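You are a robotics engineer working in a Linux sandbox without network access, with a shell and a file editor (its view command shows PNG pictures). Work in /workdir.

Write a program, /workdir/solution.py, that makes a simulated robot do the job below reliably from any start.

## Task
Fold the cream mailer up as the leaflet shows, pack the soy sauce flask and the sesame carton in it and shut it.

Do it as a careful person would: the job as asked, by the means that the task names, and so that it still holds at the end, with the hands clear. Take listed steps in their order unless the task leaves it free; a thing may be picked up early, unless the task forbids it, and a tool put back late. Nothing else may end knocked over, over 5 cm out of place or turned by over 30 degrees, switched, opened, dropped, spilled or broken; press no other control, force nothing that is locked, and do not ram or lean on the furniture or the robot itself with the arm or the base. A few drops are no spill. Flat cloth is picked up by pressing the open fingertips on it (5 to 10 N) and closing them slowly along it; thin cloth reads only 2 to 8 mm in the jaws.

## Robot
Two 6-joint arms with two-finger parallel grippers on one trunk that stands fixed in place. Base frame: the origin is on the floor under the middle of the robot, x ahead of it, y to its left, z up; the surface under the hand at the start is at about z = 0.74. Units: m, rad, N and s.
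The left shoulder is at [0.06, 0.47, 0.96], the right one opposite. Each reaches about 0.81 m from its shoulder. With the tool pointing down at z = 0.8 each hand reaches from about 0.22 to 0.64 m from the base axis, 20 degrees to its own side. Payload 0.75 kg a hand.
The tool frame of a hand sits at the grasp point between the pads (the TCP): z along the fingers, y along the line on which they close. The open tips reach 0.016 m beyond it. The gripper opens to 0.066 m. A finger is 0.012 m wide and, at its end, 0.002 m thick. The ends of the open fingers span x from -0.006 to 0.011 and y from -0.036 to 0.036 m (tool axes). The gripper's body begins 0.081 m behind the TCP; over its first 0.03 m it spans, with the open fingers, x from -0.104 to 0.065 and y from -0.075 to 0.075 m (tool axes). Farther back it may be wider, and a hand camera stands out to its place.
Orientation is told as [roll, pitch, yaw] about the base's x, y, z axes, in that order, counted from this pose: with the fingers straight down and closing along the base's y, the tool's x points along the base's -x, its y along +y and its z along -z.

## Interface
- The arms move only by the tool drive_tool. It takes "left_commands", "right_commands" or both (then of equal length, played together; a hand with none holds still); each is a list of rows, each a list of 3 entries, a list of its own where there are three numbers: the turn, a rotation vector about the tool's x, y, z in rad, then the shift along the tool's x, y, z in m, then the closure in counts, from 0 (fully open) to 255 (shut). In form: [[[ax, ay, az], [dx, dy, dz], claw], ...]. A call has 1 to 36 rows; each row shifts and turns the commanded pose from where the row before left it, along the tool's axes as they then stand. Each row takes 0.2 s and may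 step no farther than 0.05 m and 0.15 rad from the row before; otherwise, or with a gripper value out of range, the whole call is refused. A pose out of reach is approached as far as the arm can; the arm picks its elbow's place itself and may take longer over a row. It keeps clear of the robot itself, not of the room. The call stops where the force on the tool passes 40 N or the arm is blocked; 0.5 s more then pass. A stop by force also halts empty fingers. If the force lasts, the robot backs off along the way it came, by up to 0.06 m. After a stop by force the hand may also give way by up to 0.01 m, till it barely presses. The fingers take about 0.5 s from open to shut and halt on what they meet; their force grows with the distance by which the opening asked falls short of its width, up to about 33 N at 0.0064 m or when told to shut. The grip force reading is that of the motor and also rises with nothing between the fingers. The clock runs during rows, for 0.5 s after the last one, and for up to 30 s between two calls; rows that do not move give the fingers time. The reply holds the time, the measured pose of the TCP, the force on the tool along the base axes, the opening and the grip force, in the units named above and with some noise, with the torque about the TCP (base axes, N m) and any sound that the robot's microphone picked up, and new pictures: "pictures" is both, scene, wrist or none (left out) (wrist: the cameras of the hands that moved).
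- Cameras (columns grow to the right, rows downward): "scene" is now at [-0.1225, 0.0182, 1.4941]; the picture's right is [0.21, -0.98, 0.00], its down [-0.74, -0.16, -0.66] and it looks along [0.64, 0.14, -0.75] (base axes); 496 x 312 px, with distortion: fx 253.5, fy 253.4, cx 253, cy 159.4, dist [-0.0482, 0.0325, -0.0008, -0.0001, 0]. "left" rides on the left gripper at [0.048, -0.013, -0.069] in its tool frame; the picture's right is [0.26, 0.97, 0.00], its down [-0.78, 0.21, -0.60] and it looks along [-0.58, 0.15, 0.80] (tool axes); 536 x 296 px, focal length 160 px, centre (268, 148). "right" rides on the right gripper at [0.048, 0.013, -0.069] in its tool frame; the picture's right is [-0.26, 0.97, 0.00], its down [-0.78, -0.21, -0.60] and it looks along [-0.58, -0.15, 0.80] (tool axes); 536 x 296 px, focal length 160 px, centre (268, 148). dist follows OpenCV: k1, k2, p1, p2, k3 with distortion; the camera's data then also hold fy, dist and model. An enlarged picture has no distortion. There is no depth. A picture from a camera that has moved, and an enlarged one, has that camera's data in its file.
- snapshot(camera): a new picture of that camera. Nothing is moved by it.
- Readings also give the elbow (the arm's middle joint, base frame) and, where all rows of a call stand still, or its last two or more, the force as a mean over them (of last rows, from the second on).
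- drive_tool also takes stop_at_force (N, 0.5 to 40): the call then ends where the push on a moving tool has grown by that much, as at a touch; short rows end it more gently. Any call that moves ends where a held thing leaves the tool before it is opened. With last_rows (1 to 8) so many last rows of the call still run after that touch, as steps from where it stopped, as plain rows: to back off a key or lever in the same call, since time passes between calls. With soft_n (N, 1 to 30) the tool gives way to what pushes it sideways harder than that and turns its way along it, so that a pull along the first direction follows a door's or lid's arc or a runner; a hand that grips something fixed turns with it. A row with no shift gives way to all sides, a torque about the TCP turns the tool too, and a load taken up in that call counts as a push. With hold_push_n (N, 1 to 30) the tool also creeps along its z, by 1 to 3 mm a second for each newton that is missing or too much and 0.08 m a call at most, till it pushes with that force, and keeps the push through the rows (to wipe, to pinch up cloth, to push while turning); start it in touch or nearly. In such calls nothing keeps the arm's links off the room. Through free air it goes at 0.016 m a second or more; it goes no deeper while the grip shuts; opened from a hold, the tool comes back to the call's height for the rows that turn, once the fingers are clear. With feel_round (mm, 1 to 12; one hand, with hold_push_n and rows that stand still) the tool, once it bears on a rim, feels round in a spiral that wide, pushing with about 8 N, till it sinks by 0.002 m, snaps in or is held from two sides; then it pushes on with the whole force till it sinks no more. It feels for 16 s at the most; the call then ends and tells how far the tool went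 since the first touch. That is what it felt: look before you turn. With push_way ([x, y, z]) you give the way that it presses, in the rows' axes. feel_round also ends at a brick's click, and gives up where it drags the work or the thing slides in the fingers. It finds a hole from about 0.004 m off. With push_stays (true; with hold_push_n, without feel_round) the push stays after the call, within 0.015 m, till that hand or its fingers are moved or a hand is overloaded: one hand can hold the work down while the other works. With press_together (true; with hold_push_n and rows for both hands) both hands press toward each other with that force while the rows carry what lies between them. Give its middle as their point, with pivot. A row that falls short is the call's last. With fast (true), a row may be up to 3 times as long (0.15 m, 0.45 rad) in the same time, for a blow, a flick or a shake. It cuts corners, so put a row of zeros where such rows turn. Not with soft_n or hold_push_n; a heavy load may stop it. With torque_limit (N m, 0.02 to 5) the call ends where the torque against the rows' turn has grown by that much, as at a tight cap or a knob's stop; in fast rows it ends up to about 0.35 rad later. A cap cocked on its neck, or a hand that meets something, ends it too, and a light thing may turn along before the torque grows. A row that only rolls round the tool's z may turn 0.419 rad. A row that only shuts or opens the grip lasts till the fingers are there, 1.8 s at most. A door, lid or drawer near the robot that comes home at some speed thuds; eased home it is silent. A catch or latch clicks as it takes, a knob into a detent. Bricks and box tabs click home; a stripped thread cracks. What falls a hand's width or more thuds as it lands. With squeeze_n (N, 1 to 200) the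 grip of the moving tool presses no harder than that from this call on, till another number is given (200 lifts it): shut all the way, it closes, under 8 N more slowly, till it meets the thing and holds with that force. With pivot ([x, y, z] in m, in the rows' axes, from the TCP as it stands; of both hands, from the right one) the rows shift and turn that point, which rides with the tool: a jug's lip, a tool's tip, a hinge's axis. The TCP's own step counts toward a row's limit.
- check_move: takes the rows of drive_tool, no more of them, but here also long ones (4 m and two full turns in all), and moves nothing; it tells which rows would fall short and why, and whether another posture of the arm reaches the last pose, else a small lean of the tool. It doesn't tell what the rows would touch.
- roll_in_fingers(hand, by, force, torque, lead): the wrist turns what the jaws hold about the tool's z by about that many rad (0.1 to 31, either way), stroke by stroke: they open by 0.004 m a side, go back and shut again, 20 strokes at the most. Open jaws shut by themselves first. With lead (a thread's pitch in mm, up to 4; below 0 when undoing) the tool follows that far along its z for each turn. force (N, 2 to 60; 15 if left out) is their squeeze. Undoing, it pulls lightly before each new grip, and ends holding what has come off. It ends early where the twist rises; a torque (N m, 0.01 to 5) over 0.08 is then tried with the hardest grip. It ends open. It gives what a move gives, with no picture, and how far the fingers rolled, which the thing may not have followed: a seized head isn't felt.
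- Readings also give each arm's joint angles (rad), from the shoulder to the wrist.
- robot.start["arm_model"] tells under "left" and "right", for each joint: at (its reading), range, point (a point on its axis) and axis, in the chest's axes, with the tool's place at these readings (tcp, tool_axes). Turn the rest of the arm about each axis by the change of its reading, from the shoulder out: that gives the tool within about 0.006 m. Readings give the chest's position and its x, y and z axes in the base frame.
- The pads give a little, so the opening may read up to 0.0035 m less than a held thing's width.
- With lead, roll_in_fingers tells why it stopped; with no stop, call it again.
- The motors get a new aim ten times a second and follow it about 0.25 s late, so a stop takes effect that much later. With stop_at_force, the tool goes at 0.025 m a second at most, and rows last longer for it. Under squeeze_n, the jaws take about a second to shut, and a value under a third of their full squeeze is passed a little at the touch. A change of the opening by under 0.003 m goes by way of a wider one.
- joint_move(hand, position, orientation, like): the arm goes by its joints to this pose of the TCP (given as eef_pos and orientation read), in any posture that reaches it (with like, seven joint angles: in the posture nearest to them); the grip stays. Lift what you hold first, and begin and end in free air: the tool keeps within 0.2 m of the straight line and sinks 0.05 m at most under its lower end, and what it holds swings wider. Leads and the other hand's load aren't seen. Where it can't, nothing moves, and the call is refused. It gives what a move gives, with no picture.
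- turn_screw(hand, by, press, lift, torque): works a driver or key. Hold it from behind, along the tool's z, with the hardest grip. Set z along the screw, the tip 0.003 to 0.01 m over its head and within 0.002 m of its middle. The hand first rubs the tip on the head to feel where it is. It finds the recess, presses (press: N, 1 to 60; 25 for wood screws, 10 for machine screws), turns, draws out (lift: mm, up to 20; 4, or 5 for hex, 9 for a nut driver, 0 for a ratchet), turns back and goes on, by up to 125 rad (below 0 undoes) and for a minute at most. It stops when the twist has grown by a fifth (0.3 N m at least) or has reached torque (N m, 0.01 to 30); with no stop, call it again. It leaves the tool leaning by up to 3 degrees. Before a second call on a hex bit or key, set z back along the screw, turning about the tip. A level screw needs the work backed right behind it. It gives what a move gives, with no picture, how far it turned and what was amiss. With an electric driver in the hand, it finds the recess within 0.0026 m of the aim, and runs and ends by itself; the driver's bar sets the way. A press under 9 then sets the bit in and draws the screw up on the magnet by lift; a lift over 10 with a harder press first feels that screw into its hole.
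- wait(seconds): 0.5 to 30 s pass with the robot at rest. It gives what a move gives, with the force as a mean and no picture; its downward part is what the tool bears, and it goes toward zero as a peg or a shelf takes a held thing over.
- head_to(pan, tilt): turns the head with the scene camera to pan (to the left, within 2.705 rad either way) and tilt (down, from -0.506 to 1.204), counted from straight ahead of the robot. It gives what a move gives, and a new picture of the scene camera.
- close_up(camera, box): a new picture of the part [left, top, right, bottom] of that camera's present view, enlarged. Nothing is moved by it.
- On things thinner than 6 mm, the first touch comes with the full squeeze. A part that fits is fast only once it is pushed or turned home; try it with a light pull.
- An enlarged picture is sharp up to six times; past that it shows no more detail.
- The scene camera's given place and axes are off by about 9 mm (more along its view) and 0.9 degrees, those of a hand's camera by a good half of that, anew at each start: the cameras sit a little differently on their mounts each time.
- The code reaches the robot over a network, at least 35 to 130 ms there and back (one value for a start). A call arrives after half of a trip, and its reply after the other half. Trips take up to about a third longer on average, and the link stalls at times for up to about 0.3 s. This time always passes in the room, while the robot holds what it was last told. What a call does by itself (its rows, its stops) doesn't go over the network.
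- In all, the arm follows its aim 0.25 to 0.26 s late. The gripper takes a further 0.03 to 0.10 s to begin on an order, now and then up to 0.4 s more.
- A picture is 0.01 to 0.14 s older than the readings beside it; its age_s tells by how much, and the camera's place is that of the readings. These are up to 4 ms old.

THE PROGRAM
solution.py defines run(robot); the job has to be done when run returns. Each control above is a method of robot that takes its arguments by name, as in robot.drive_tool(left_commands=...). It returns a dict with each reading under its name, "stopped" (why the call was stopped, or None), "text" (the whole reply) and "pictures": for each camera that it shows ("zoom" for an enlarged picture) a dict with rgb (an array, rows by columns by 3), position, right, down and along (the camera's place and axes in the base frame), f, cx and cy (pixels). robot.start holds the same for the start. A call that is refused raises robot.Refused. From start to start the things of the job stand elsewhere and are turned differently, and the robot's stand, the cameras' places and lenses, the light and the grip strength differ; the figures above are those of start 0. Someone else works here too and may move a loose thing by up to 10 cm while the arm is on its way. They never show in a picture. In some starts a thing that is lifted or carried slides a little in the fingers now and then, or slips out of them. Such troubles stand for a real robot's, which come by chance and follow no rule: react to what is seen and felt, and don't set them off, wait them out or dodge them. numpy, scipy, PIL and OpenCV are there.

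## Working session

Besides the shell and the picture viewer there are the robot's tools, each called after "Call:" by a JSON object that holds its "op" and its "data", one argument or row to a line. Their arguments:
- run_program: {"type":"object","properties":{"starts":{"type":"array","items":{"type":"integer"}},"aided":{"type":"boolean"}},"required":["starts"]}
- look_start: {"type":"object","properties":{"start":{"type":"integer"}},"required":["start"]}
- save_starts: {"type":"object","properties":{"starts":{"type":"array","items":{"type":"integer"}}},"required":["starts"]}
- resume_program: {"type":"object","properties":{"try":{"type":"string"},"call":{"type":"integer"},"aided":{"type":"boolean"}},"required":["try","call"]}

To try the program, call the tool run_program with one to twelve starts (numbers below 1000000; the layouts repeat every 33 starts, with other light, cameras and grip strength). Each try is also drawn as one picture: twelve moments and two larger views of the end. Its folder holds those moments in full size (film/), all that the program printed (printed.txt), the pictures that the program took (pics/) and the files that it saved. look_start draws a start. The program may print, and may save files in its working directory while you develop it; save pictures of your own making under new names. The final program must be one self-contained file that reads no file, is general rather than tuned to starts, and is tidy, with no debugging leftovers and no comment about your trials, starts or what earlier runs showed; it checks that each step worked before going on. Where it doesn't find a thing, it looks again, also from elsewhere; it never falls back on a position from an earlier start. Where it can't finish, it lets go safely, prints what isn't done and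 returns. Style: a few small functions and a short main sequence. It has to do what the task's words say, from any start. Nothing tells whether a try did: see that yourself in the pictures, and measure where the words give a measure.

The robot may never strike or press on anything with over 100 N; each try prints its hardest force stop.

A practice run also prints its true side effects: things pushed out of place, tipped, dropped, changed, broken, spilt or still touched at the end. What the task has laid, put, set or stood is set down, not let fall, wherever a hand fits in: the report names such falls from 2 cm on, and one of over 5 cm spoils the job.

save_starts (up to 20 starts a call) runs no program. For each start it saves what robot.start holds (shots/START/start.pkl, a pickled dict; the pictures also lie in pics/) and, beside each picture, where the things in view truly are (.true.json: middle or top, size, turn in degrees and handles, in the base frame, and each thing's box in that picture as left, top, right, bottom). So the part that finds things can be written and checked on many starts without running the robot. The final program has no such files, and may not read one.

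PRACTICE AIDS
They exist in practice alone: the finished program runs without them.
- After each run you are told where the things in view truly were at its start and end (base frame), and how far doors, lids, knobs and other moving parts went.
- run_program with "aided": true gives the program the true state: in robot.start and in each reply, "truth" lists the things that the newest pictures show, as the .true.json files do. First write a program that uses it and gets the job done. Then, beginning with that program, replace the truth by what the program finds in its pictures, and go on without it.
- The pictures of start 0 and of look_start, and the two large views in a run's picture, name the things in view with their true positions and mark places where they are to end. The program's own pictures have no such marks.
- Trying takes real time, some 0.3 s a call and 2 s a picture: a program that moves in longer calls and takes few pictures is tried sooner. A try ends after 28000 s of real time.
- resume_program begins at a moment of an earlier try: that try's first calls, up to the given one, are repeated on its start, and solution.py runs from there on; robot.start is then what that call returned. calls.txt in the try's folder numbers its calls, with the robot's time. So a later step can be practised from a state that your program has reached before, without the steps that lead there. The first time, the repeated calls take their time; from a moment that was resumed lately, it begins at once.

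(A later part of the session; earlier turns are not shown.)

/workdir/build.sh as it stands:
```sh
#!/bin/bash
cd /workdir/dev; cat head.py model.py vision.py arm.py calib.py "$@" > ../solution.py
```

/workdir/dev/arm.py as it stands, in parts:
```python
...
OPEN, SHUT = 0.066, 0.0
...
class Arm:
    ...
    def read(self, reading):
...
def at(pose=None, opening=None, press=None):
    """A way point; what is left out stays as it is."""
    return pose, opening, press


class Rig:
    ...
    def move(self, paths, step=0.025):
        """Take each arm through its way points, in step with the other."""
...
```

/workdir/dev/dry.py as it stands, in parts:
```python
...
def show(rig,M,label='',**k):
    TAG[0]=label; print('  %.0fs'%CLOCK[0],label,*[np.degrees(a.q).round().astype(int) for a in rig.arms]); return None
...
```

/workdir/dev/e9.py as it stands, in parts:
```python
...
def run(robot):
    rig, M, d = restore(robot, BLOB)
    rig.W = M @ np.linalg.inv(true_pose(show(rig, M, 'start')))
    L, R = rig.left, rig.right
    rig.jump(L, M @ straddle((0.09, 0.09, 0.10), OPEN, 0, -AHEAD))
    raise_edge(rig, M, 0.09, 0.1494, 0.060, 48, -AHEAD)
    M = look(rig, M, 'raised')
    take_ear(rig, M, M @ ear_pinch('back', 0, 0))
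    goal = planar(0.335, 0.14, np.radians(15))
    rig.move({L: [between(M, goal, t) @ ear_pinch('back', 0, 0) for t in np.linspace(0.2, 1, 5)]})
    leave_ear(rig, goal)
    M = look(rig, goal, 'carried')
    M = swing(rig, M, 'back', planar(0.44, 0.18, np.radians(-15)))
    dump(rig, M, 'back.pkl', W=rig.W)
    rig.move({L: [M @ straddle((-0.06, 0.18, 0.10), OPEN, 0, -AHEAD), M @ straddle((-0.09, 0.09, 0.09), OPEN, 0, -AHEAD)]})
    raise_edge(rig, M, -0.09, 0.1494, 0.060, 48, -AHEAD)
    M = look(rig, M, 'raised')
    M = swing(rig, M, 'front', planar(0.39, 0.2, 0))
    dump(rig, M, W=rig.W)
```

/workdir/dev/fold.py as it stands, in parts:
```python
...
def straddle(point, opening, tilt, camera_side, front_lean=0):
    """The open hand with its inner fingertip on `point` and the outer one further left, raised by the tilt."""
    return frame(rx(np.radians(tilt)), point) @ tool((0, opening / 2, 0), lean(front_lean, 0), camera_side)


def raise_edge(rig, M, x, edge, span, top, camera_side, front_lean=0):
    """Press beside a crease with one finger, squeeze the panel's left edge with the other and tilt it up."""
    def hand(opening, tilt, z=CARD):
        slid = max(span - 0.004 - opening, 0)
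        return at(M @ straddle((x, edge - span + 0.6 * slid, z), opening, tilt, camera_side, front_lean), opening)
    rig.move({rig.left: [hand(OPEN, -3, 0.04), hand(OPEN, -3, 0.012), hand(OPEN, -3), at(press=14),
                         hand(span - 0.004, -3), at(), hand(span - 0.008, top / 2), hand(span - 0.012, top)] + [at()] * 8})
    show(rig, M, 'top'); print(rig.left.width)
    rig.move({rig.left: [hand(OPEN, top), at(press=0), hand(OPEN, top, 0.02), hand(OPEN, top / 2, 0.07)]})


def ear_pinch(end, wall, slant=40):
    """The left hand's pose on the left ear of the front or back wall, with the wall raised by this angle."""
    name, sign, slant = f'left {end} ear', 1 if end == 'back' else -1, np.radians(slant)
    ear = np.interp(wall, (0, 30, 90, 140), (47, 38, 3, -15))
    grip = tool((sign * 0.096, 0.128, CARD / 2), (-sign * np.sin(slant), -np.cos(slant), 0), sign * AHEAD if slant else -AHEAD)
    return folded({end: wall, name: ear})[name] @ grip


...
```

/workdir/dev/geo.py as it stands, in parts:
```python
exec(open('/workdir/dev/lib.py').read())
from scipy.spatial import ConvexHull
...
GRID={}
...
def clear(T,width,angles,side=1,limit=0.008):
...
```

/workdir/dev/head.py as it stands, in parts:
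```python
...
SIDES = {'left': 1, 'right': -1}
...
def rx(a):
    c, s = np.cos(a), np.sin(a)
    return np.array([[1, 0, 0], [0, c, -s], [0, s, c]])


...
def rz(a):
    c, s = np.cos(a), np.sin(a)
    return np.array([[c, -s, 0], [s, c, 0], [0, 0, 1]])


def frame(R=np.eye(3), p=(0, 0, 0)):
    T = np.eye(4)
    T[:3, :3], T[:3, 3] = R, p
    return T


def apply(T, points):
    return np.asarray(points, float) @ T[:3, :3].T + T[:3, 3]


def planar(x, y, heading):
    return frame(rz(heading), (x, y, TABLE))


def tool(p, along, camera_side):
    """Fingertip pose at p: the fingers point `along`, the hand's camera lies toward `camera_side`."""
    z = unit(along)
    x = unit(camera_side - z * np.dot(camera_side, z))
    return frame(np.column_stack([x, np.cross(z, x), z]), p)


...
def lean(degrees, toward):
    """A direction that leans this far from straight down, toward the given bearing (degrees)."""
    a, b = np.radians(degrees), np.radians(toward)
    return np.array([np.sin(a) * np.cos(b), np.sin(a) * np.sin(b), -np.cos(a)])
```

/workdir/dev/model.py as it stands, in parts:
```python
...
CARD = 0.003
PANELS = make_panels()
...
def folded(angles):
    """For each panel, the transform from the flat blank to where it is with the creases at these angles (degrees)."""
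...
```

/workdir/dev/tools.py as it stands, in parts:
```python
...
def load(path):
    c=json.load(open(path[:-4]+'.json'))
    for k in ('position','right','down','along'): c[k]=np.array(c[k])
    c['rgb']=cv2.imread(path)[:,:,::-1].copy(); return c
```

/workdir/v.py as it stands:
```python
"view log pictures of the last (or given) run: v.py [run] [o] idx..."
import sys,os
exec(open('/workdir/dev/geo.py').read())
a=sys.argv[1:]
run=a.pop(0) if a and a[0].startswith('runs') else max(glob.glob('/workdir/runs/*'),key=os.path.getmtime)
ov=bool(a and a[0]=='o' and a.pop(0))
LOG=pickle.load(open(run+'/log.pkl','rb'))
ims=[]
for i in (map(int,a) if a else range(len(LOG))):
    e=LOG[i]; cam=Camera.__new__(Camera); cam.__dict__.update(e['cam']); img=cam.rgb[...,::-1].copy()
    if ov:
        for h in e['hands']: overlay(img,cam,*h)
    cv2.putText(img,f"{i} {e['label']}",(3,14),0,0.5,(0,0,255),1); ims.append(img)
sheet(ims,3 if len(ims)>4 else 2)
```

Call:
{"op": "resume_program", "data": {
  "try": "006_start1",
  "call": 35,
  "aided": true
}}

```text
start 1: the program ran to its end; ended at 132 s after 74 calls; force stops 0; side effects: none; picture: runs/020_start1/film.png
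truly, at the start (base frame, m): cream mailer middle [0.362, 0.128, 0.741], turned -91.0 degrees; soy sauce flask middle [0.405, -0.341, 0.759], turned 124.0 degrees; cream mailer inside top [0.366, 0.128, 0.743], turned -91.0 degrees; sesame carton middle [0.357, -0.268, 0.758], turned 117.0 degrees; cream mailer front wall middle [0.269, 0.129, 0.741], turned to 0.0 degrees (shut 90.0, open 0.0); cream mailer right outer wall middle [0.36, -0.004, 0.741], turned to -0.0 degrees (shut 90.0, open 0.0); cream mailer back wall middle [0.454, 0.127, 0.741], turned to -0.0 degrees (shut 90.0, open 0.0); cream mailer right front ear middle [0.269, 0.008, 0.741], turned to -0.0 degrees (shut 90.0, open 0.0); cream mailer right wall top middle [0.36, -0.041, 0.741], turned to 0.0 degrees (shut 90.0, open 0.0); cream mailer right back ear middle [0.452, 0.006, 0.741], turned to 0.0 degrees (shut 90.0, open 0.0); cream mailer left outer wall middle [0.363, 0.26, 0.741], turned to -0.0 degrees (shut 90.0, open 0.0); cream mailer left front ear middle [0.272, 0.25, 0.741], turned to -0.0 degrees (shut 90.0, open 0.0); yellow board middle [0.384, -0.304, 0.744], turned 121.0 degrees; cream mailer left back ear middle [0.454, 0.249, 0.741], turned to 0.0 degrees (shut 90.0, open 0.0); cream mailer right inner wall middle [0.36, -0.077, 0.741], turned to 0.0 degrees (shut 90.0, open 0.0); cream mailer left wall top middle [0.363, 0.297, 0.741], turned to 0.0 degrees (shut 90.0, open 0.0)
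truly, at the end (base frame, m): cream mailer middle [0.361, 0.097, 0.742], turned -93.0 degrees; soy sauce flask middle [0.405, -0.341, 0.759], turned 124.0 degrees; cream mailer inside top [0.365, 0.097, 0.743], turned -93.0 degrees; sesame carton middle [0.357, -0.268, 0.758], turned 117.0 degrees; cream mailer left back ear middle [0.459, 0.213, 0.742], turned to 0.0 degrees (shut 90.0, open 0.0); cream mailer left outer wall middle [0.368, 0.229, 0.742], turned to 0.3 degrees (shut 90.0, open 0.0); cream mailer left lid wing middle [0.551, 0.199, 0.742], turned to 0.7 degrees (shut 90.0, open 0.0); cream mailer left wall top middle [0.37, 0.266, 0.742], turned to -0.1 degrees (shut 90.0, open 0.0); cream mailer left inner wall middle [0.373, 0.302, 0.742], turned to -0.1 degrees (shut 90.0, open 0.0); cream mailer back wall middle [0.453, 0.092, 0.742], turned to -0.0 degrees (shut 90.0, open 0.0); cream mailer lid middle [0.544, 0.087, 0.742], turned to 0.0 degrees (shut 90.0, open 0.0); cream mailer left front ear middle [0.277, 0.224, 0.742], turned to 0.1 degrees (shut 90.0, open 0.0); cream mailer tuck flap middle [0.631, 0.082, 0.742], turned to -0.0 degrees (shut 90.0, open 0.0); cream mailer front wall middle [0.269, 0.103, 0.742], turned to 0.0 degrees (shut 90.0, open 0.0); cream mailer right back ear middle [0.445, -0.029, 0.742], turned to 0.0 degrees (shut 90.0, open 0.0); cream mailer right lid wing middle [0.538, -0.025, 0.742], turned to 0.2 degrees (shut 90.0, open 0.0)
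truly, parts that move: cream mailer front wall turns from 90 (shut) to 0 (open) degrees: 0 at the start, 0 to 0.1 on the way, 0 at the end; cream mailer right outer wall turns from 90 (shut) to 0 (open) degrees: -0 at the start, -0 to 0.1 on the way, -0 at the end; cream mailer back wall turns from 90 (shut) to 0 (open) degrees: -0 at the start, -0 to 0.2 on the way, -0 at the end; cream mailer right front ear turns from 90 (shut) to 0 (open) degrees: -0 at the start, -0 to -0 on the way, -0 at the end; cream mailer right wall top turns from 90 (shut) to 0 (open) degrees: 0 at the start, 0 to 0 on the way, 0 at the end; cream mailer right back ear turns from 90 (shut) to 0 (open) degrees: 0 at the start, 0 to 0 on the way, 0 at the end; cream mailer left outer wall turns from 90 (shut) to 0 (open) degrees: -0 at the start, -0 to 0.5 on the way, 0.3 at the end; cream mailer left front ear turns from 90 (shut) to 0 (open) degrees: -0 at the start, -0 to 0.1 on the way, 0.1 at the end
be=12 | L [ 90 126   8] R [ -77 -568  260]
   ## 20 [(-3.5, 0.05)] z 2.6 tilt -3.3 -3.2 [0.0512] 0.0508 [11.9] [-9.9  6.8 22.8]
4 off |  @[0.363, 0.122, 0.742] -2.0 0 | L [ 90 120  16] R [ -77 -568  260]
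5 top |  @[0.363, 0.12, 0.742] -1.0 0 Lbe=12 | L [ 90 122   8] R [ -72 -568  260]
   ## 20 [(-2, 0.05)] z 2.2 tilt -2.5 -2.5 [0.0523] 0.0519 [11.7] [-8.2  3.6 19.5]
6 off |  @[0.363, 0.117, 0.742] -1.0 0 | L [ 91 120  16] R [ -72 -568  260]
7 top |  @[0.364, 0.113, 0.742] -1.0 0 Lbe=11 | L [ 91 120   8] R [ -73 -563  260]
   ## 20 [(-0.5, 0.05)] z 2.9 tilt -0.7 -0.9 [0.0517] 0.0517 [10.8] [-4.   1.1 17.6]
8 off |  @[0.362, 0.112, 0.741] -1.0 0 | L [ 92 119  15] R [ -73 -563  260]
9 top |  @[0.361, 0.118, 0.742] -1.0 0 | L [ 90 117   7] R [ -74 -558  260]
   ## 20 [(1, 0.05)] z 3.9 tilt 0.7 0.4 [0.0508] 0.0502 [0.2] [-3.9 -0.2 15.5]
10 off |  @[0.36, 0.117, 0.741] -1.0 0 | L [ 92 121  16] R [ -75 -558  260]
11 top |  @[0.362, 0.121, 0.742] -1.0 0 | L [ 91 128   8] R [ -70 -563  260]
   ## 12 [(-3.5, 0.05)] z 2.8 tilt -3.6 -3.2 [0.0503] 0.0489 [0.0] [-7.4  5.  12.8]
12 off |  @[0.362, 0.116, 0.742] -2.0 0 | L [ 92 119  17] R [ -71 -563  260]
13 top |  @[0.362, 0.114, 0.742] -1.0 0 Lbe=12 | L [ 90 123   8] R [ -70 -562  260]
   ## 12 [(-2, 0.05)] z 2.3 tilt -2.4 -2.5 [0.0515] 0.0507 [11.7] [-7.   3.9 13. ]
14 off |  @[0.361, 0.11, 0.742] -2.0 0 | L [ 92 120  15] R [ -70 -562  260]
15 top |  @[0.362, 0.107, 0.742] -1.0 0 | L [ 91 121   7] R [ -68 -557  261]
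   ## 12 [(-0.5, 0.05)] z 3.2 tilt -0.8 -0.9 [0.052] 0.0503 [0.0] [-3.2  1.4  9.8]
16 off |  @[0.36, 0.105, 0.742] -2.0 0 | L [ 90 120  15] R [ -68 -557  261]
17 top |  @[0.361, 0.107, 0.742] -2.0 0 Lbe=11 | L [ 91 126   8] R [ -68 -551  261]
   ## 20 [(-5, 0.058), (-3.5, 0.053), (-2, 0.048)] z 3.5 tilt -5.0 -2.0 [0.0579, 0.0547, 0.0497] 0.0497 [11.3] [-8.   5.8 20.2]
18 off |  @[0.361, 0.103, 0.742] -3.0 0 | L [ 91 120  15] R [ -68 -551  261]
19 top |  @[0.361, 0.106, 0.742] -3.0 0 Lbe=11 | L [ 90 125   8] R [ -61 -551  261]
   ## 20 [(-3.5, 0.058), (-2, 0.053), (-0.5, 0.048)] z 2.6 tilt -3.5 -0.7 [0.0583, 0.0525, 0.0521] 0.052 [10.7] [-7.5  5.  18.8]
20 off |  @[0.361, 0.1, 0.742] -3.0 0 | L [ 91 121  16] R [ -61 -551  261]
21 top |  @[0.361, 0.099, 0.742] -3.0 0 Lbe=12 | L [ 90 122   8] R [ -58 -548  261]
   ## 20 [(-2, 0.058), (-0.5, 0.053), (1, 0.048)] z 2.0 tilt -2.4 0.7 [0.0606, 0.0554, 0.052] 0.0521 [11.7] [-7.2  4.  18.1]
22 off |  @[0.361, 0.097, 0.742] -3.0 0 | L [ 92 120  16] R [ -58 -548  261]
```

```bash
cd /workdir && grep '##' runs/020_start1/printed.txt; grep -E "^(1|2|3) " runs/020_start1/printed.txt
```

```text
   ## 20 [(-5, 0.05)] z 3.5 tilt -4.9 -4.6 [0.05] 0.0484 [0.0] [-9.4  5.6 19.3]
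   ## 20 [(-3.5, 0.05)] z 2.6 tilt -3.3 -3.2 [0.0512] 0.0508 [11.9] [-9.9  6.8 22.8]
   ## 20 [(-2, 0.05)] z 2.2 tilt -2.5 -2.5 [0.0523] 0.0519 [11.7] [-8.2  3.6 19.5]
   ## 20 [(-0.5, 0.05)] z 2.9 tilt -0.7 -0.9 [0.0517] 0.0517 [10.8] [-4.   1.1 17.6]
   ## 20 [(1, 0.05)] z 3.9 tilt 0.7 0.4 [0.0508] 0.0502 [0.2] [-3.9 -0.2 15.5]
   ## 12 [(-3.5, 0.05)] z 2.8 tilt -3.6 -3.2 [0.0503] 0.0489 [0.0] [-7.4  5.  12.8]
   ## 12 [(-2, 0.05)] z 2.3 tilt -2.4 -2.5 [0.0515] 0.0507 [11.7] [-7.   3.9 13. ]
   ## 12 [(-0.5, 0.05)] z 3.2 tilt -0.8 -0.9 [0.052] 0.0503 [0.0] [-3.2  1.4  9.8]
   ## 20 [(-5, 0.058), (-3.5, 0.053), (-2, 0.048)] z 3.5 tilt -5.0 -2.0 [0.0579, 0.0547, 0.0497] 0.0497 [11.3] [-8.   5.8 20.2]
   ## 20 [(-3.5, 0.058), (-2, 0.053), (-0.5, 0.048)] z 2.6 tilt -3.5 -0.7 [0.0583, 0.0525, 0.0521] 0.052 [10.7] [-7.5  5.  18.8]
   ## 20 [(-2, 0.058), (-0.5, 0.053), (1, 0.048)] z 2.0 tilt -2.4 0.7 [0.0606, 0.0554, 0.052] 0.0521 [11.7] [-7.2  4.  18.1]
1 top |  @[0.362, 0.128, 0.742] -1.0 0 | L [ 90 127   7] R [ -78 -573  261]
2 off |  @[0.362, 0.123, 0.741] -1.0 0 | L [ 91 120  15] R [ -78 -573  261]
3 top |  @[0.363, 0.126, 0.742] -1.0 0 Lbe=12 | L [ 90 126   8] R [ -77 -568  260]
```

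```bash
cd /workdir && python3 - <<'EOF'
s=open('dev/fold.py').read()
a=s.index('def raise_edge'); b=s.index('def ear_pinch')
s=s[:a]+'''def raise_edge(rig, M, x, crease, edge, top, camera_side, front_lean=0):
    """Press on a flat panel with one finger, squeeze its left edge with the other and tilt it up."""
    def hand(opening, tilt, lift=0.0, out=0.0):
        point = (x, edge + out - opening, max(CARD, -opening * np.sin(np.radians(tilt))) + lift)
        swing = frame(rx(np.radians(max(tilt, 0))), (0, crease, 0)) @ frame(p=(0, -crease, 0))
        return at(M @ swing @ straddle(point, opening, min(tilt, 0), camera_side, front_lean), opening)
    path = [hand(OPEN, -4.5, 0.04, 0.004), hand(OPEN, -4.5, 0.012, 0.004), hand(OPEN, -4.5, 0, 0.004), at(press=20), at()]
    for tilt, opening in ((-4.5, 0.059), (-3, 0.054), (-1.5, 0.049), (0, 0.045)):
        path += [hand(opening, tilt), at()]
    rig.move({rig.left: path + [hand(0.045, tilt) for tilt in np.linspace(0, top, 9)[1:]] + [at(press=12)] + [at()] * 8})
    show(rig, M, 'top'); print(rig.left.width)
    off = rig.left.aim @ frame(p=(0, 0, -0.02))
    rig.move({rig.left: [at(opening=OPEN, press=0), off, hand(OPEN, top / 2, 0.08)]})


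'''+s[b:]
open('dev/fold.py','w').write(s)
s=open('dev/e9.py').read()
s=s.replace("0.09, 0.1494, 0.060, 48","0.09, 0.095, 0.1494, 54")
open('dev/e9.py','w').write(s)
EOF
./build.sh fold.py dbg.py state.py e9.py; python3 dev/dry.py
```

```text
  0s start [ -3 -24 123  -1  80  -2] [  5 -27 123   3  81  11]
  10s top [-46  64  54  34 102 -51] [  5 -27 123   3  81  11]
0.045
  12s raised [-43  45  68  19  85 -47] [  5 -27 123   3  81  11]
  16s around [-11  36 108 -65  47  39] [  5 -27 123   3  81  11]
0.05
  18s pinched [-11  36 108 -65  47  39] [  5 -27 123   3  81  11]
0.003
  21s carried [  0  17 137 -76  42  50] [  5 -27 123   3  81  11]
  28s around [  -6   46   98  -47   77 -156] [  5 -27 123   3  81  11]
0.05
  29s pinched [  -6   46   98  -47   77 -156] [  5 -27 123   3  81  11]
0.003
  34s 90 [ -2  49  81 -53  70 -52] [  5 -27 123   3  81  11]
  37s 140 [  0  41 106 -78  55  24] [  5 -27 123   3  81  11]
  46s 90 [ -2  49  81 -53  70 -52] [  5 -27 123   3  81  11]
  47s released [  3  46  78 -50  78 -54] [  5 -27 123   3  81  11]
  59s top [-50  42 103  42  75 -61] [  5 -27 123   3  81  11]
0.045
  61s raised [-46  22 109  25  63 -44] [  5 -27 123   3  81  11]
  67s around [   0   31  149 -126   54  125] [  5 -27 123   3  81  11]
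0.05
  68s pinched [   0   31  149 -126   54  125] [  5 -27 123   3  81  11]
0.003
  73s 90 [  6  26 137 -68  53 -21] [  5 -27 123   3  81  11]
  76s 140 [  3  38 116 -50  70 -88] [  5 -27 123   3  81  11]
  84s 90 [  6  26 137 -68  53 -21] [  5 -27 123   3  81  11]
  86s released [ 15  18 136 -56  60 -28] [  5 -27 123   3  81  11]
time 85.89999999999999
```

Call:
{"op": "resume_program", "data": {
  "try": "006_start1",
  "call": 35,
  "aided": true
}}

```text
start 1: the program ran to its end; ended at 143 s after 44 calls; force stops 0; side effects: none; picture: runs/021_start1/film.png
truly, at the start (base frame, m): cream mailer middle [0.362, 0.128, 0.741], turned -91.0 degrees; soy sauce flask middle [0.405, -0.341, 0.759], turned 124.0 degrees; cream mailer inside top [0.366, 0.128, 0.743], turned -91.0 degrees; sesame carton middle [0.357, -0.268, 0.758], turned 117.0 degrees; cream mailer front wall middle [0.269, 0.129, 0.741], turned to 0.0 degrees (shut 90.0, open 0.0); cream mailer right outer wall middle [0.36, -0.004, 0.741], turned to -0.0 degrees (shut 90.0, open 0.0); cream mailer back wall middle [0.454, 0.127, 0.741], turned to -0.0 degrees (shut 90.0, open 0.0); cream mailer right front ear middle [0.269, 0.008, 0.741], turned to -0.0 degrees (shut 90.0, open 0.0); cream mailer right wall top middle [0.36, -0.041, 0.741], turned to 0.0 degrees (shut 90.0, open 0.0); cream mailer right back ear middle [0.452, 0.006, 0.741], turned to 0.0 degrees (shut 90.0, open 0.0); cream mailer left outer wall middle [0.363, 0.26, 0.741], turned to -0.0 degrees (shut 90.0, open 0.0); cream mailer left front ear middle [0.272, 0.25, 0.741], turned to -0.0 degrees (shut 90.0, open 0.0); yellow board middle [0.384, -0.304, 0.744], turned 121.0 degrees; cream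 mailer left back ear middle [0.454, 0.249, 0.741], turned to 0.0 degrees (shut 90.0, open 0.0); cream mailer right inner wall middle [0.36, -0.077, 0.741], turned to 0.0 degrees (shut 90.0, open 0.0); cream mailer left wall top middle [0.363, 0.297, 0.741], turned to 0.0 degrees (shut 90.0, open 0.0)
truly, at the end (base frame, m): cream mailer middle [0.383, 0.2, 0.741], turned -90.0 degrees; soy sauce flask middle [0.405, -0.341, 0.759], turned 124.0 degrees; cream mailer inside top [0.387, 0.201, 0.743], turned -90.0 degrees; sesame carton middle [0.357, -0.268, 0.758], turned 117.0 degrees; cream mailer left front ear middle [0.321, 0.322, 0.774], turned to 3.5 degrees (shut 90.0, open 0.0); cream mailer left inner wall middle [0.383, 0.406, 0.743], turned to 0.0 degrees (shut 90.0, open 0.0); cream mailer left wall top middle [0.383, 0.369, 0.742], turned to 0.1 degrees (shut 90.0, open 0.0); cream mailer left outer wall middle [0.383, 0.332, 0.742], turned to 0.5 degrees (shut 90.0, open 0.0); cream mailer left back ear middle [0.451, 0.322, 0.773], turned to 3.7 degrees (shut 90.0, open 0.0); cream mailer left lid wing middle [0.481, 0.313, 0.86], turned to 0.3 degrees (shut 90.0, open 0.0); cream mailer front wall middle [0.319, 0.2, 0.774], turned to 80.8 degrees (shut 90.0, open 0.0); cream mailer back wall middle [0.453, 0.201, 0.773], turned to 71.7 degrees (shut 90.0, open 0.0); cream mailer lid middle [0.482, 0.201, 0.86], turned to -0.1 degrees (shut 90.0, open 0.0); cream mailer tuck flap middle [0.509, 0.201, 0.942], turned to -0.0 degrees (shut 90.0, open 0.0); cream mailer right front ear middle [0.319, 0.079, 0.773], turned to -1.1 degrees (shut 90.0, open 0.0); yellow board middle [0.384, -0.304, 0.744], turned 121.0 degrees
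truly, parts that move: cream mailer front wall turns from 90 (shut) to 0 (open) degrees: 0 at the start, -0.7 to 138.3 on the way, 80.8 at the end; cream mailer right outer wall turns from 90 (shut) to 0 (open) degrees: -0 at the start, -0.1 to 0.2 on the way, 0.1 at the end; cream mailer back wall turns from 90 (shut) to 0 (open) degrees: -0 at the start, -0 to 137.1 on the way, 71.7 at the end; cream mailer right front ear turns from 90 (shut) to 0 (open) degrees: -0 at the start, -5.1 to 0.3 on the way, -1.1 at the end; cream mailer right wall top turns from 90 (shut) to 0 (open) degrees: 0 at the start, 0 to 0 on the way, 0 at the end; cream mailer right back ear turns from 90 (shut) to 0 (open) degrees: 0 at the start, -3.7 to 0.4 on the way, -1.1 at the end; cream mailer left outer wall turns from 90 (shut) to 0 (open) degrees: -0 at the start, -0 to 1.4 on the way, 0.5 at the end; cream mailer left front ear turns from 90 (shut) to 0 (open) degrees: -0 at the start, -13.6 to 57 on the way, 3.5 at the end
0 start |  @[0.362, 0.128, 0.741] -1.0 0 | L [-71 326 260] R [ -76 -572  262]
1 top |  @[0.362, 0.128, 0.742] -1.0 0 Lbe=56 | L [ 92 112  27] R [ -78 -573  261]
0.0481
2 raised |  @[0.363, 0.128, 0.742] -1.0 0 Lbe=27 | L [90 77 83] R [ -79 -573  261]
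   moved [ 0.9 -0. ] -0.6
3 around |  @[0.363, 0.128, 0.742] -1.0 0 Lbe=27 | L [ 96 117  27] R [ -74 -574  260]
0.0493
4 pinched |  @[0.363, 0.122, 0.742] -2.0 0 Lbe=44 | L [ 98 115  28] R [ -73 -574  260]
0.002
5 carried |  @[0.327, 0.14, 0.742] 13.0 0 Lbe=27 | L [ 95 164  66] R [-188 -560  260]
   moved [-0.2 -4.4] -0.3
6 around |  @[0.327, 0.14, 0.742] 13.0 0 Lbe=27 | L [ 95 118  26] R [-186 -556  260]
0.0491
7 pinched |  @[0.327, 0.136, 0.742] 13.0 0 Lbe=45 | L [ 95 116  28] R [-186 -556  260]
0.0018
8 90 |  @[0.424, 0.181, 0.742] -19.0 1 Lbe=5 back=86 front=1 | L [ 57 125  40] R [  25 -645  260]
9 140 |  @[0.424, 0.181, 0.742] -18.0 0 Lbe=-13 back=137 front=1 Rbe=-2 | L [ 35 126  34] R [  25 -645  260]
10 90 |  @[0.427, 0.185, 0.746] -20.0 2 Lbe=6 Louter=1 back=89 Lfe=1 front=1 Rbe=-1 | L [ 58 129  40] R [  25 -645  260]
11 released |  @[0.426, 0.185, 0.741] -20.0 0 Lbe=4 Lfe=1 back=77 front=1 Rbe=-1 | L [ 55 176  78] R [  25 -645  260]
   moved [-6.1  1.1] -3.6
STATE back.pkl t 101.9
12 top |  @[0.426, 0.186, 0.742] -20.0 0 Lfe=57 Lbe=4 back=77 Rbe=-1 | L [-91 114  28] R [  72 -643  260]
0.0481
13 raised |  @[0.427, 0.184, 0.742] -20.0 0 Lfe=27 Lbe=4 back=75 Rbe=-1 | L [-91  77  85] R [  72 -643  260]
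   moved [ 1.1 -0.6] 0.2
14 around |  @[0.427, 0.184, 0.742] -20.0 0 Lfe=27 Lbe=4 back=75 Rbe=-1 | L [-97 117  28] R [  68 -643  260]
0.0501
15 pinched |  @[0.428, 0.18, 0.742] -19.0 0 Lfe=46 Lbe=4 back=72 Rbe=-1 | L [-97 116  29] R [  68 -643  261]
0.0018
16 90 |  @[0.385, 0.199, 0.742] -1.0 0 Lfe=4 Lbe=4 front=87 back=72 Rbe=-1 | L [-57 127  41] R [ -93 -650  261]
17 140 |  @[0.384, 0.2, 0.742] -1.0 0 Lfe=-14 Lbe=4 front=138 back=72 Rfe=-2 Rbe=-1 | L [-35 128  34] R [ -93 -650  261]
18 90 |  @[0.383, 0.2, 0.742] 0.0 1 Lfe=4 Lbe=4 front=90 back=72 Rfe=-1 Rbe=-1 | L [-58 128  40] R [ -93 -650  261]
19 released |  @[0.383, 0.2, 0.741] 0.0 0 Lfe=4 Lbe=4 front=81 back=72 Rfe=-1 | L [-56 173  80] R [ -93 -650  261]
   moved [ 0.8 -3.1] 1.6
STATE state.pkl t 142.6
```

```bash
cd /workdir && python3 v.py 1 4 9 11 17 19; tail -5 runs/021_start1/calls.txt | cut -c1-150
```

```text
75 138.1 s wait
76 140.7 s drive_tool
77 140.8 s close_up
78 142.6 s drive_tool
79 142.7 s close_up
```

View /tmp/a.png

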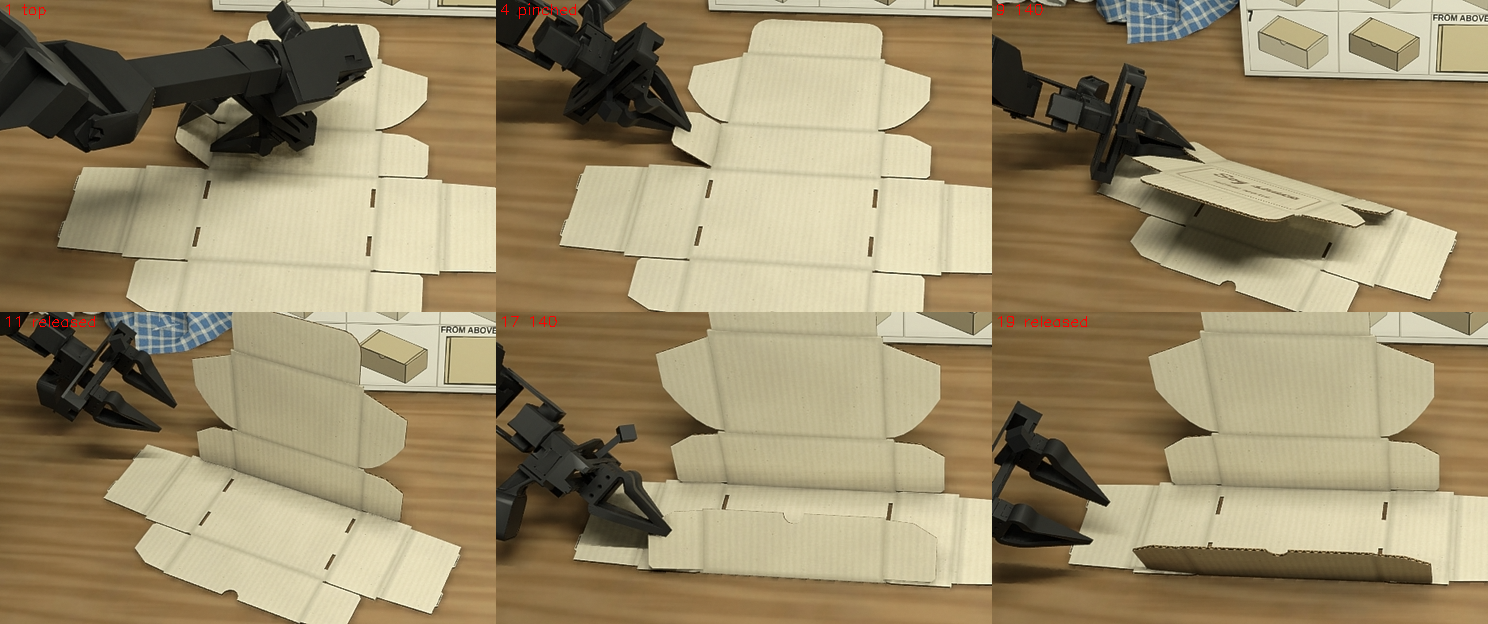

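```bash
cd /workdir
python3 dev/blob.py runs/021_start1/state.pkl; cat dev/blob.py dev/lib.py; cat > /tmp/lay.py <<'EOF'
exec(open('/workdir/dev/lib.py').read())
ims=[]
for n in range(20):
    th={}
    for f in glob.glob(f'/workdir/shots/{n}/pics/*.true.json'):
        d=json.load(open(f))
        for t in (d if isinstance(d,list) else d.get('things',d)): th[t['name']]=t
    img=np.full((260,300,3),255,np.uint8)
    px=lambda P:np.int32(np.c_[(0.6-P[:,1])*260,(0.95-P[:,0])*260+20])
    m=th['cream mailer']; M=planar(*m['centre'][:2],np.radians(m['yaw']+90))
    for p in PANELS.values(): cv2.polylines(img,[px(apply(M,[(*q,0) for q in p[3]]))],True,(150,150,150),1)
    for k,t in th.items():
        if 'mailer' in k or 'size' not in t: continue
        T=planar(*t['centre'][:2],np.radians(t['yaw'])); a,b=np.array(t['size'][:2])/2
        cv2.polylines(img,[px(apply(T,[(a,b,0),(a,-b,0),(-a,-b,0),(-a,b,0)]))],True,(0,0,200),1)
    cv2.polylines(img,[px(np.array([(0.18,0.6),(0.18,-0.6)]))],False,(0,0,0),1)
    cv2.polylines(img,[px(np.array([(0.18,0),(0.8,0)]))],False,(0,200,0),1)
    cv2.putText(img,f"{n} {np.round(th['yellow board']['centre'][:2],2)}" if 'yellow board' in th else str(n),(3,14),0,0.5,(0,0,0),1); ims.append(img[:230])
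    if n==0: print(list(th))
cv2.imwrite('/tmp/a.png',np.vstack([np.hstack(ims[i:i+5]) for i in range(0,20,5)]))
EOF
python3 /tmp/lay.py
```

```text
import sys,pickle,base64,zlib
d=pickle.load(open(sys.argv[1],'rb')); d['scene']['rgb']=None
open('/workdir/dev/state.py','w').write('BLOB=%r\n'%base64.b64encode(zlib.compress(pickle.dumps(d))).decode())
import sys,pickle,json,glob
exec(''.join(open('/workdir/dev/'+f+'.py').read() for f in('head','model','vision','arm','calib')))
np.set_printoptions(precision=4,suppress=True,linewidth=200)
['cream mailer', 'soy sauce flask', 'cream mailer inside', 'sesame carton', 'cream mailer front wall', 'cream mailer left front ear', 'cream mailer left outer wall', 'cream mailer right front ear', 'cream mailer back wall', 'cream mailer right outer wall', 'cream mailer left wall top', 'cream mailer left back ear', 'cream mailer right wall top', 'yellow board', 'cream mailer right back ear', 'cream mailer left inner wall']
```

View /tmp/a.png

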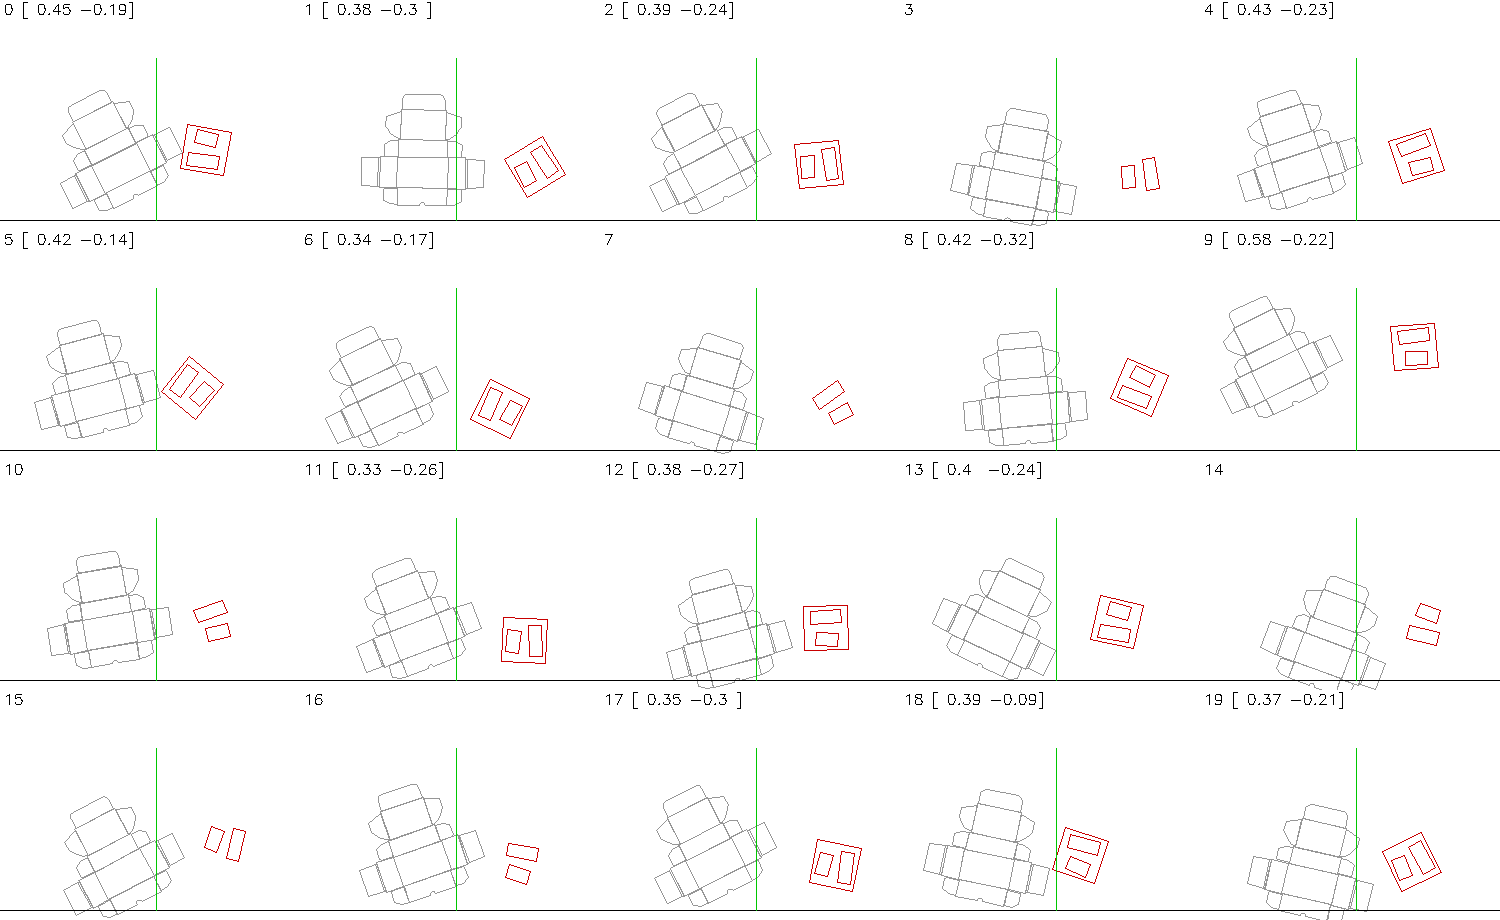

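```bash
cd /workdir && python3 - <<'EOF'
import json,glob
for n in (3,7,10,14,15,16):
    th={}
    for f in glob.glob(f'shots/{n}/pics/*.true.json'):
        d=json.load(open(f))
        for t in (d if isinstance(d,list) else d.get('things',d)): th[t['name']]=t
    print(n,[(k,t.get('foot_top_z')) for k,t in th.items() if 'mailer' not in k])
EOF
cat > /tmp/s1.py <<'EOF'
exec(open('/workdir/dev/geo.py').read())
def ear_push(side,end,wall,e,b,lam,roll,r=0.036,h=0.022):
    s,t=SIDES[side],1 if end=='back' else -1
    E=folded({end:wall,f'{side} {end} ear':e})[f'{side} {end} ear']
    along=lean(lam,-s*b)
    T=tool(apply(E,(t*(0.059+h),s*(0.095+r),-0.004)),along,(-1,0,0)) @ frame(rz(np.radians(roll*s)))
    return T
for end,other in (('back',0),('back',85),('front',0),('front',85)):
  res=[]
  for lam in (35,42,48):
   for b0,b1 in ((90,90),(90,105),(90,120),(75,105),(75,75),(105,90),(105,120)):
    for roll in (0,45,90,135,180,-45,-90,-135):
        worst={}
        for wall in (72,88):
          for e in (-25,0,45,90,120,140):
            T=ear_push('left',end,wall,e,np.interp(e,(30,140),(b0,b1)),lam,roll)
            A={'back':wall,'front':wall,f'left {end} ear':max(e,0),'left %s ear'%('front' if end=='back' else 'back'):other}
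            for k,v in clear(T,0,A,limit=0.02).items():
                if k.endswith(f'left {end} ear') and k[0]=='f' and e>=0: continue
                worst[k]=min(worst.get(k,99),v)
        res.append((min(worst.values()),lam,b0,b1,roll,sorted(worst.items(),key=lambda kv:kv[1])[:3]))
  print(end,other)
  for r in sorted(res,key=lambda r:-r[0])[:7]: print('  ',r)
EOF
time python3 /tmp/s1.py
```

```text
3 [('soy sauce flask', [0.748, 0.77]), ('sesame carton', [0.748, 0.768])]
7 [('soy sauce flask', [0.748, 0.77]), ('sesame carton', [0.748, 0.768])]
10 [('soy sauce flask', [0.748, 0.77]), ('sesame carton', [0.748, 0.768])]
14 [('soy sauce flask', [0.748, 0.77]), ('sesame carton', [0.748, 0.768])]
15 [('soy sauce flask', [0.748, 0.77]), ('sesame carton', [0.748, 0.768])]
16 [('soy sauce flask', [0.748, 0.77]), ('sesame carton', [0.748, 0.768])]
back 0
   (-3, 48, 105, 90, 180, [('rail/left wing', -3), ('motor/left wing', 0), ('f+/left back ear', 1)])
   (-5, 48, 90, 90, 180, [('f+/left back ear', -5), ('f-/left back ear', -1), ('rail/left wing', 0)])
   (-8, 42, 90, 90, 180, [('rail/left wing', -8), ('f+/left back ear', -6), ('cam/left wing', -6)])
   (-9, 48, 75, 75, 0, [('f-/left back ear', -9), ('d405/left wing', -7), ('f+/left back ear', -5)])
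   (-9, 48, 75, 75, 180, [('f+/left back ear', -9), ('f-/left back ear', -5), ('rail/left wing', -1)])
   (-11, 42, 75, 75, 180, [('rail/left wing', -11), ('f+/left back ear', -9), ('f-/left back ear', -6)])
   (-11, 42, 105, 90, 180, [('rail/left wing', -11), ('cam/left wing', -6), ('motor/left wing', -1)])
back 85
   (-3, 48, 105, 90, 180, [('rail/left wing', -3), ('motor/left wing', 0), ('f+/left back ear', 1)])
   (-5, 48, 90, 90, 180, [('f+/left back ear', -5), ('f-/left back ear', -1), ('rail/left wing', 0)])
   (-8, 42, 90, 90, 180, [('rail/left wing', -8), ('f+/left back ear', -6), ('cam/left wing', -6)])
   (-9, 48, 75, 75, 0, [('f-/left back ear', -9), ('d405/left wing', -7), ('f+/left back ear', -5)])
   (-9, 48, 75, 75, 180, [('f+/left back ear', -9), ('f-/left back ear', -5), ('rail/left wing', -1)])
   (-11, 42, 75, 75, 180, [('rail/left wing', -11), ('f+/left back ear', -9), ('f-/left back ear', -6)])
   (-11, 42, 105, 90, 180, [('rail/left wing', -11), ('cam/left wing', -6), ('motor/left wing', -1)])
front 0
   (1, 48, 75, 105, 180, [('f+/left front ear', 1), ('f-/left front ear', 4), ('cam/left wing', 9)])
   (0, 42, 75, 105, 180, [('f+/left front ear', 0), ('f-/left front ear', 2), ('cam/left wing', 8)])
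   (0, 42, 75, 75, 0, [('f-/left front ear', 0), ('f-/front', 1), ('f+/left front ear', 2)])
   (0, 42, 75, 75, 180, [('f+/left front ear', 0), ('f+/front', 1), ('f-/left front ear', 2)])
   (0, 48, 75, 105, -135, [('f-/left front ear', 0), ('f+/left front ear', 4), ('rail/left back ear', 4)])
   (0, 48, 75, 75, 0, [('f-/front', 0), ('f-/left front ear', 1), ('f+/left front ear', 4)])
   (0, 48, 75, 75, 180, [('f+/front', 0), ('f+/left front ear', 1), ('f-/left front ear', 4)])
front 85
   (1, 48, 75, 105, 180, [('f+/left front ear', 1), ('f-/left front ear', 4), ('cam/left wing', 9)])
   (0, 42, 75, 105, 180, [('f+/left front ear', 0), ('f-/left front ear', 2), ('cam/left wing', 8)])
   (0, 42, 75, 75, 0, [('f-/left front ear', 0), ('f-/front', 1), ('f+/left front ear', 2)])
   (0, 42, 75, 75, 180, [('f+/left front ear', 0), ('f+/front', 1), ('f-/left front ear', 2)])
   (0, 48, 75, 105, -135, [('f-/left front ear', 0), ('f-/left back ear', 3), ('f+/left front ear', 4)])
   (0, 48, 75, 75, 0, [('f-/front', 0), ('f-/left front ear', 1), ('f+/left front ear', 4)])
   (0, 48, 75, 75, 180, [('f+/front', 0), ('f+/left front ear', 1), ('f-/left front ear', 4)])
real	1m16.977s
user	1m16.461s
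sys	0m0.401s
```

```bash
cd /workdir && cat > /tmp/s1.py <<'EOF'
exec(open('/workdir/dev/geo.py').read())
for k in list(GRID):
    if k.startswith('right') or k in ('flap','floor'): del GRID[k]
def ear_push(side,end,wall,e,b,lam,roll,r=0.036,h=0.022):
    s,t=SIDES[side],1 if end=='back' else -1
    E=folded({end:wall,f'{side} {end} ear':e})[f'{side} {end} ear']
    along=lean(lam,-s*b)
    T=tool(apply(E,(t*(0.059+h),s*(0.095+r),-0.004)),along,(-1,0,0)) @ frame(rz(np.radians(roll*s)))
    return T
for end,other in (('back',0),('front',85)):
 for e,r,h in ((-28,.046,.024),(0,.044,.024),(45,.04,.024),(90,.038,.024),(140,.038,.024)):
  print(end,e)
  for roll in (0,90,180,-90):
   res=[]
   for lam in (40,48,55):
    for b in (60,75,90,105,120):
        worst={}
        for wall in (72,88):
            T=ear_push('left',end,wall,e,b,lam,roll,r,h)
            A={'back':wall,'front':wall,f'left {end} ear':max(e,0),'left %s ear'%('front' if end=='back' else 'back'):other}
            for k,v in clear(T,0,A,limit=0.03).items():
                if k.endswith(f'left {end} ear') and k[0]=='f' and e>=0: v+=12
                worst[k]=min(worst.get(k,99),v)
        res.append((min(worst.values()),lam,b,min(worst,key=worst.get)))
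   print('  ',roll,sorted(res,key=lambda r:-r[0])[:3])
EOF
time python3 /tmp/s1.py
```

```text
back -28
   0 [(8, 55, 105, 'rail/table'), (6, 55, 120, 'rail/table'), (5, 48, 105, 'rail/left wing')]
   90 [(9, 55, 105, 'f-/left back ear'), (8, 55, 120, 'd405/left wing'), (2, 55, 90, 'f-/left back ear')]
   180 [(8, 55, 105, 'rail/table'), (6, 55, 120, 'rail/table'), (5, 48, 105, 'rail/left wing')]
   -90 [(10, 40, 120, 'f+/left back ear'), (5, 48, 120, 'd405/table'), (4, 48, 105, 'd405/table')]
back 0
   0 [(9, 55, 120, 'f-/left back ear'), (8, 55, 105, 'f-/left back ear'), (7, 48, 90, 'f-/left back ear')]
   90 [(8, 55, 75, 'f+/left back ear'), (8, 55, 120, 'd405/left wing'), (7, 48, 60, 'f+/left back ear')]
   180 [(9, 55, 120, 'f+/left back ear'), (8, 55, 105, 'f+/left back ear'), (7, 48, 90, 'f+/left back ear')]
   -90 [(7, 48, 75, 'f+/left back ear'), (7, 48, 90, 'f+/left back ear'), (5, 48, 60, 'cam/left wing')]
back 45
   0 [(11, 55, 90, 'f-/left back ear'), (10, 55, 75, 'f-/left back ear'), (9, 48, 75, 'f-/left back ear')]
   90 [(10, 55, 75, 'f-/left back ear'), (10, 55, 90, 'd405/left wing'), (8, 48, 75, 'f-/left back ear')]
   180 [(11, 55, 90, 'f+/left back ear'), (10, 55, 75, 'f+/left back ear'), (9, 48, 75, 'f+/left back ear')]
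   -90 [(8, 48, 75, 'f+/left back ear'), (7, 40, 60, 'f+/left back ear'), (7, 40, 75, 'f+/left back ear')]
back 90
   0 [(13, 48, 75, 'f-/left back ear'), (12, 55, 90, 'rail/left wing'), (10, 55, 75, 'rail/left inner')]
   90 [(12, 55, 90, 'f+/left back ear'), (11, 48, 60, 'f-/left back ear'), (11, 55, 75, 'cam/left inner')]
   180 [(13, 40, 60, 'f+/left back ear'), (13, 48, 60, 'f+/left back ear'), (13, 48, 75, 'f+/left back ear')]
   -90 [(9, 48, 75, 'rail/left wing'), (7, 48, 60, 'd405/left inner'), (5, 48, 90, 'rail/left wing')]
back 140
   0 [(2, 55, 75, 'd405/left wing'), (-4, 55, 90, 'd405/left wing'), (-6, 55, 60, 'cam/left front ear')]
   90 [(-1, 55, 75, 'rail/left front ear'), (-3, 48, 60, 'rail/left wing'), (-8, 40, 60, 'rail/left wing')]
   180 [(3, 55, 75, 'd405/left front ear'), (2, 48, 75, 'cam/left wing'), (2, 55, 90, 'rail/left wing')]
   -90 [(-3, 48, 60, 'rail/left wing'), (-4, 55, 75, 'd405/left inner'), (-8, 40, 60, 'rail/left wing')]
front -28
   0 [(13, 48, 60, 'f+/table'), (11, 40, 60, 'f-/left front ear'), (8, 48, 75, 'f-/left front ear')]
   90 [(11, 48, 60, 'f-/table'), (10, 40, 60, 'f+/left front ear'), (8, 48, 75, 'f+/left front ear')]
   180 [(13, 48, 60, 'f+/left front ear'), (11, 40, 60, 'f+/left front ear'), (8, 48, 75, 'f+/left front ear')]
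   -90 [(10, 40, 60, 'f-/left front ear'), (6, 40, 75, 'f-/left front ear'), (5, 48, 60, 'd405/table')]
front 0
   0 [(9, 55, 60, 'f-/left front ear'), (8, 48, 60, 'f-/left front ear'), (8, 55, 75, 'f-/left front ear')]
   90 [(9, 55, 60, 'f+/left front ear'), (8, 48, 60, 'f+/left front ear'), (8, 55, 105, 'f+/left front ear')]
   180 [(9, 55, 60, 'f+/left front ear'), (8, 48, 60, 'f+/left front ear'), (8, 55, 75, 'f+/left front ear')]
   -90 [(8, 48, 60, 'f-/left front ear'), (7, 40, 75, 'f-/left front ear'), (7, 40, 120, 'f+/left front ear')]
front 45
   0 [(12, 40, 60, 'f+/left front ear'), (12, 48, 60, 'f-/left front ear'), (12, 48, 75, 'f+/left front ear')]
   90 [(12, 48, 75, 'f+/left front ear'), (12, 55, 60, 'f+/left front ear'), (12, 55, 75, 'f+/left front ear')]
   180 [(12, 40, 60, 'f+/left front ear'), (12, 48, 60, 'f+/left front ear'), (12, 48, 75, 'f+/left front ear')]
   -90 [(12, 48, 75, 'f-/left front ear'), (11, 40, 60, 'f-/left front ear'), (11, 40, 75, 'f-/left front ear')]
front 90
   0 [(14, 48, 75, 'f+/left front ear'), (13, 55, 60, 'f-/left front ear'), (13, 55, 90, 'rail/left inner')]
   90 [(12, 40, 75, 'f+/left front ear'), (12, 48, 60, 'f+/left front ear'), (12, 48, 75, 'f+/left front ear')]
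   180 [(14, 40, 90, 'f+/left front ear'), (14, 48, 75, 'f+/left front ear'), (14, 48, 90, 'f+/left front ear')]
   -90 [(12, 40, 75, 'f+/left front ear'), (12, 48, 60, 'f+/front'), (12, 48, 75, 'f+/left front ear')]
front 140
   0 [(2, 40, 75, 'f-/front'), (2, 55, 90, 'd405/left wing'), (1, 48, 75, 'f-/front')]
   90 [(9, 55, 90, 'f-/front'), (8, 40, 90, 'f-/front'), (8, 48, 90, 'f-/front')]
   180 [(11, 40, 90, 'f+/left front ear'), (11, 48, 90, 'f+/left front ear'), (11, 55, 90, 'f+/left front ear')]
   -90 [(8, 40, 90, 'f+/front'), (8, 48, 90, 'f+/front'), (-2, 40, 75, 'f+/front')]
real	0m7.562s
user	0m7.506s
sys	0m0.192s
```

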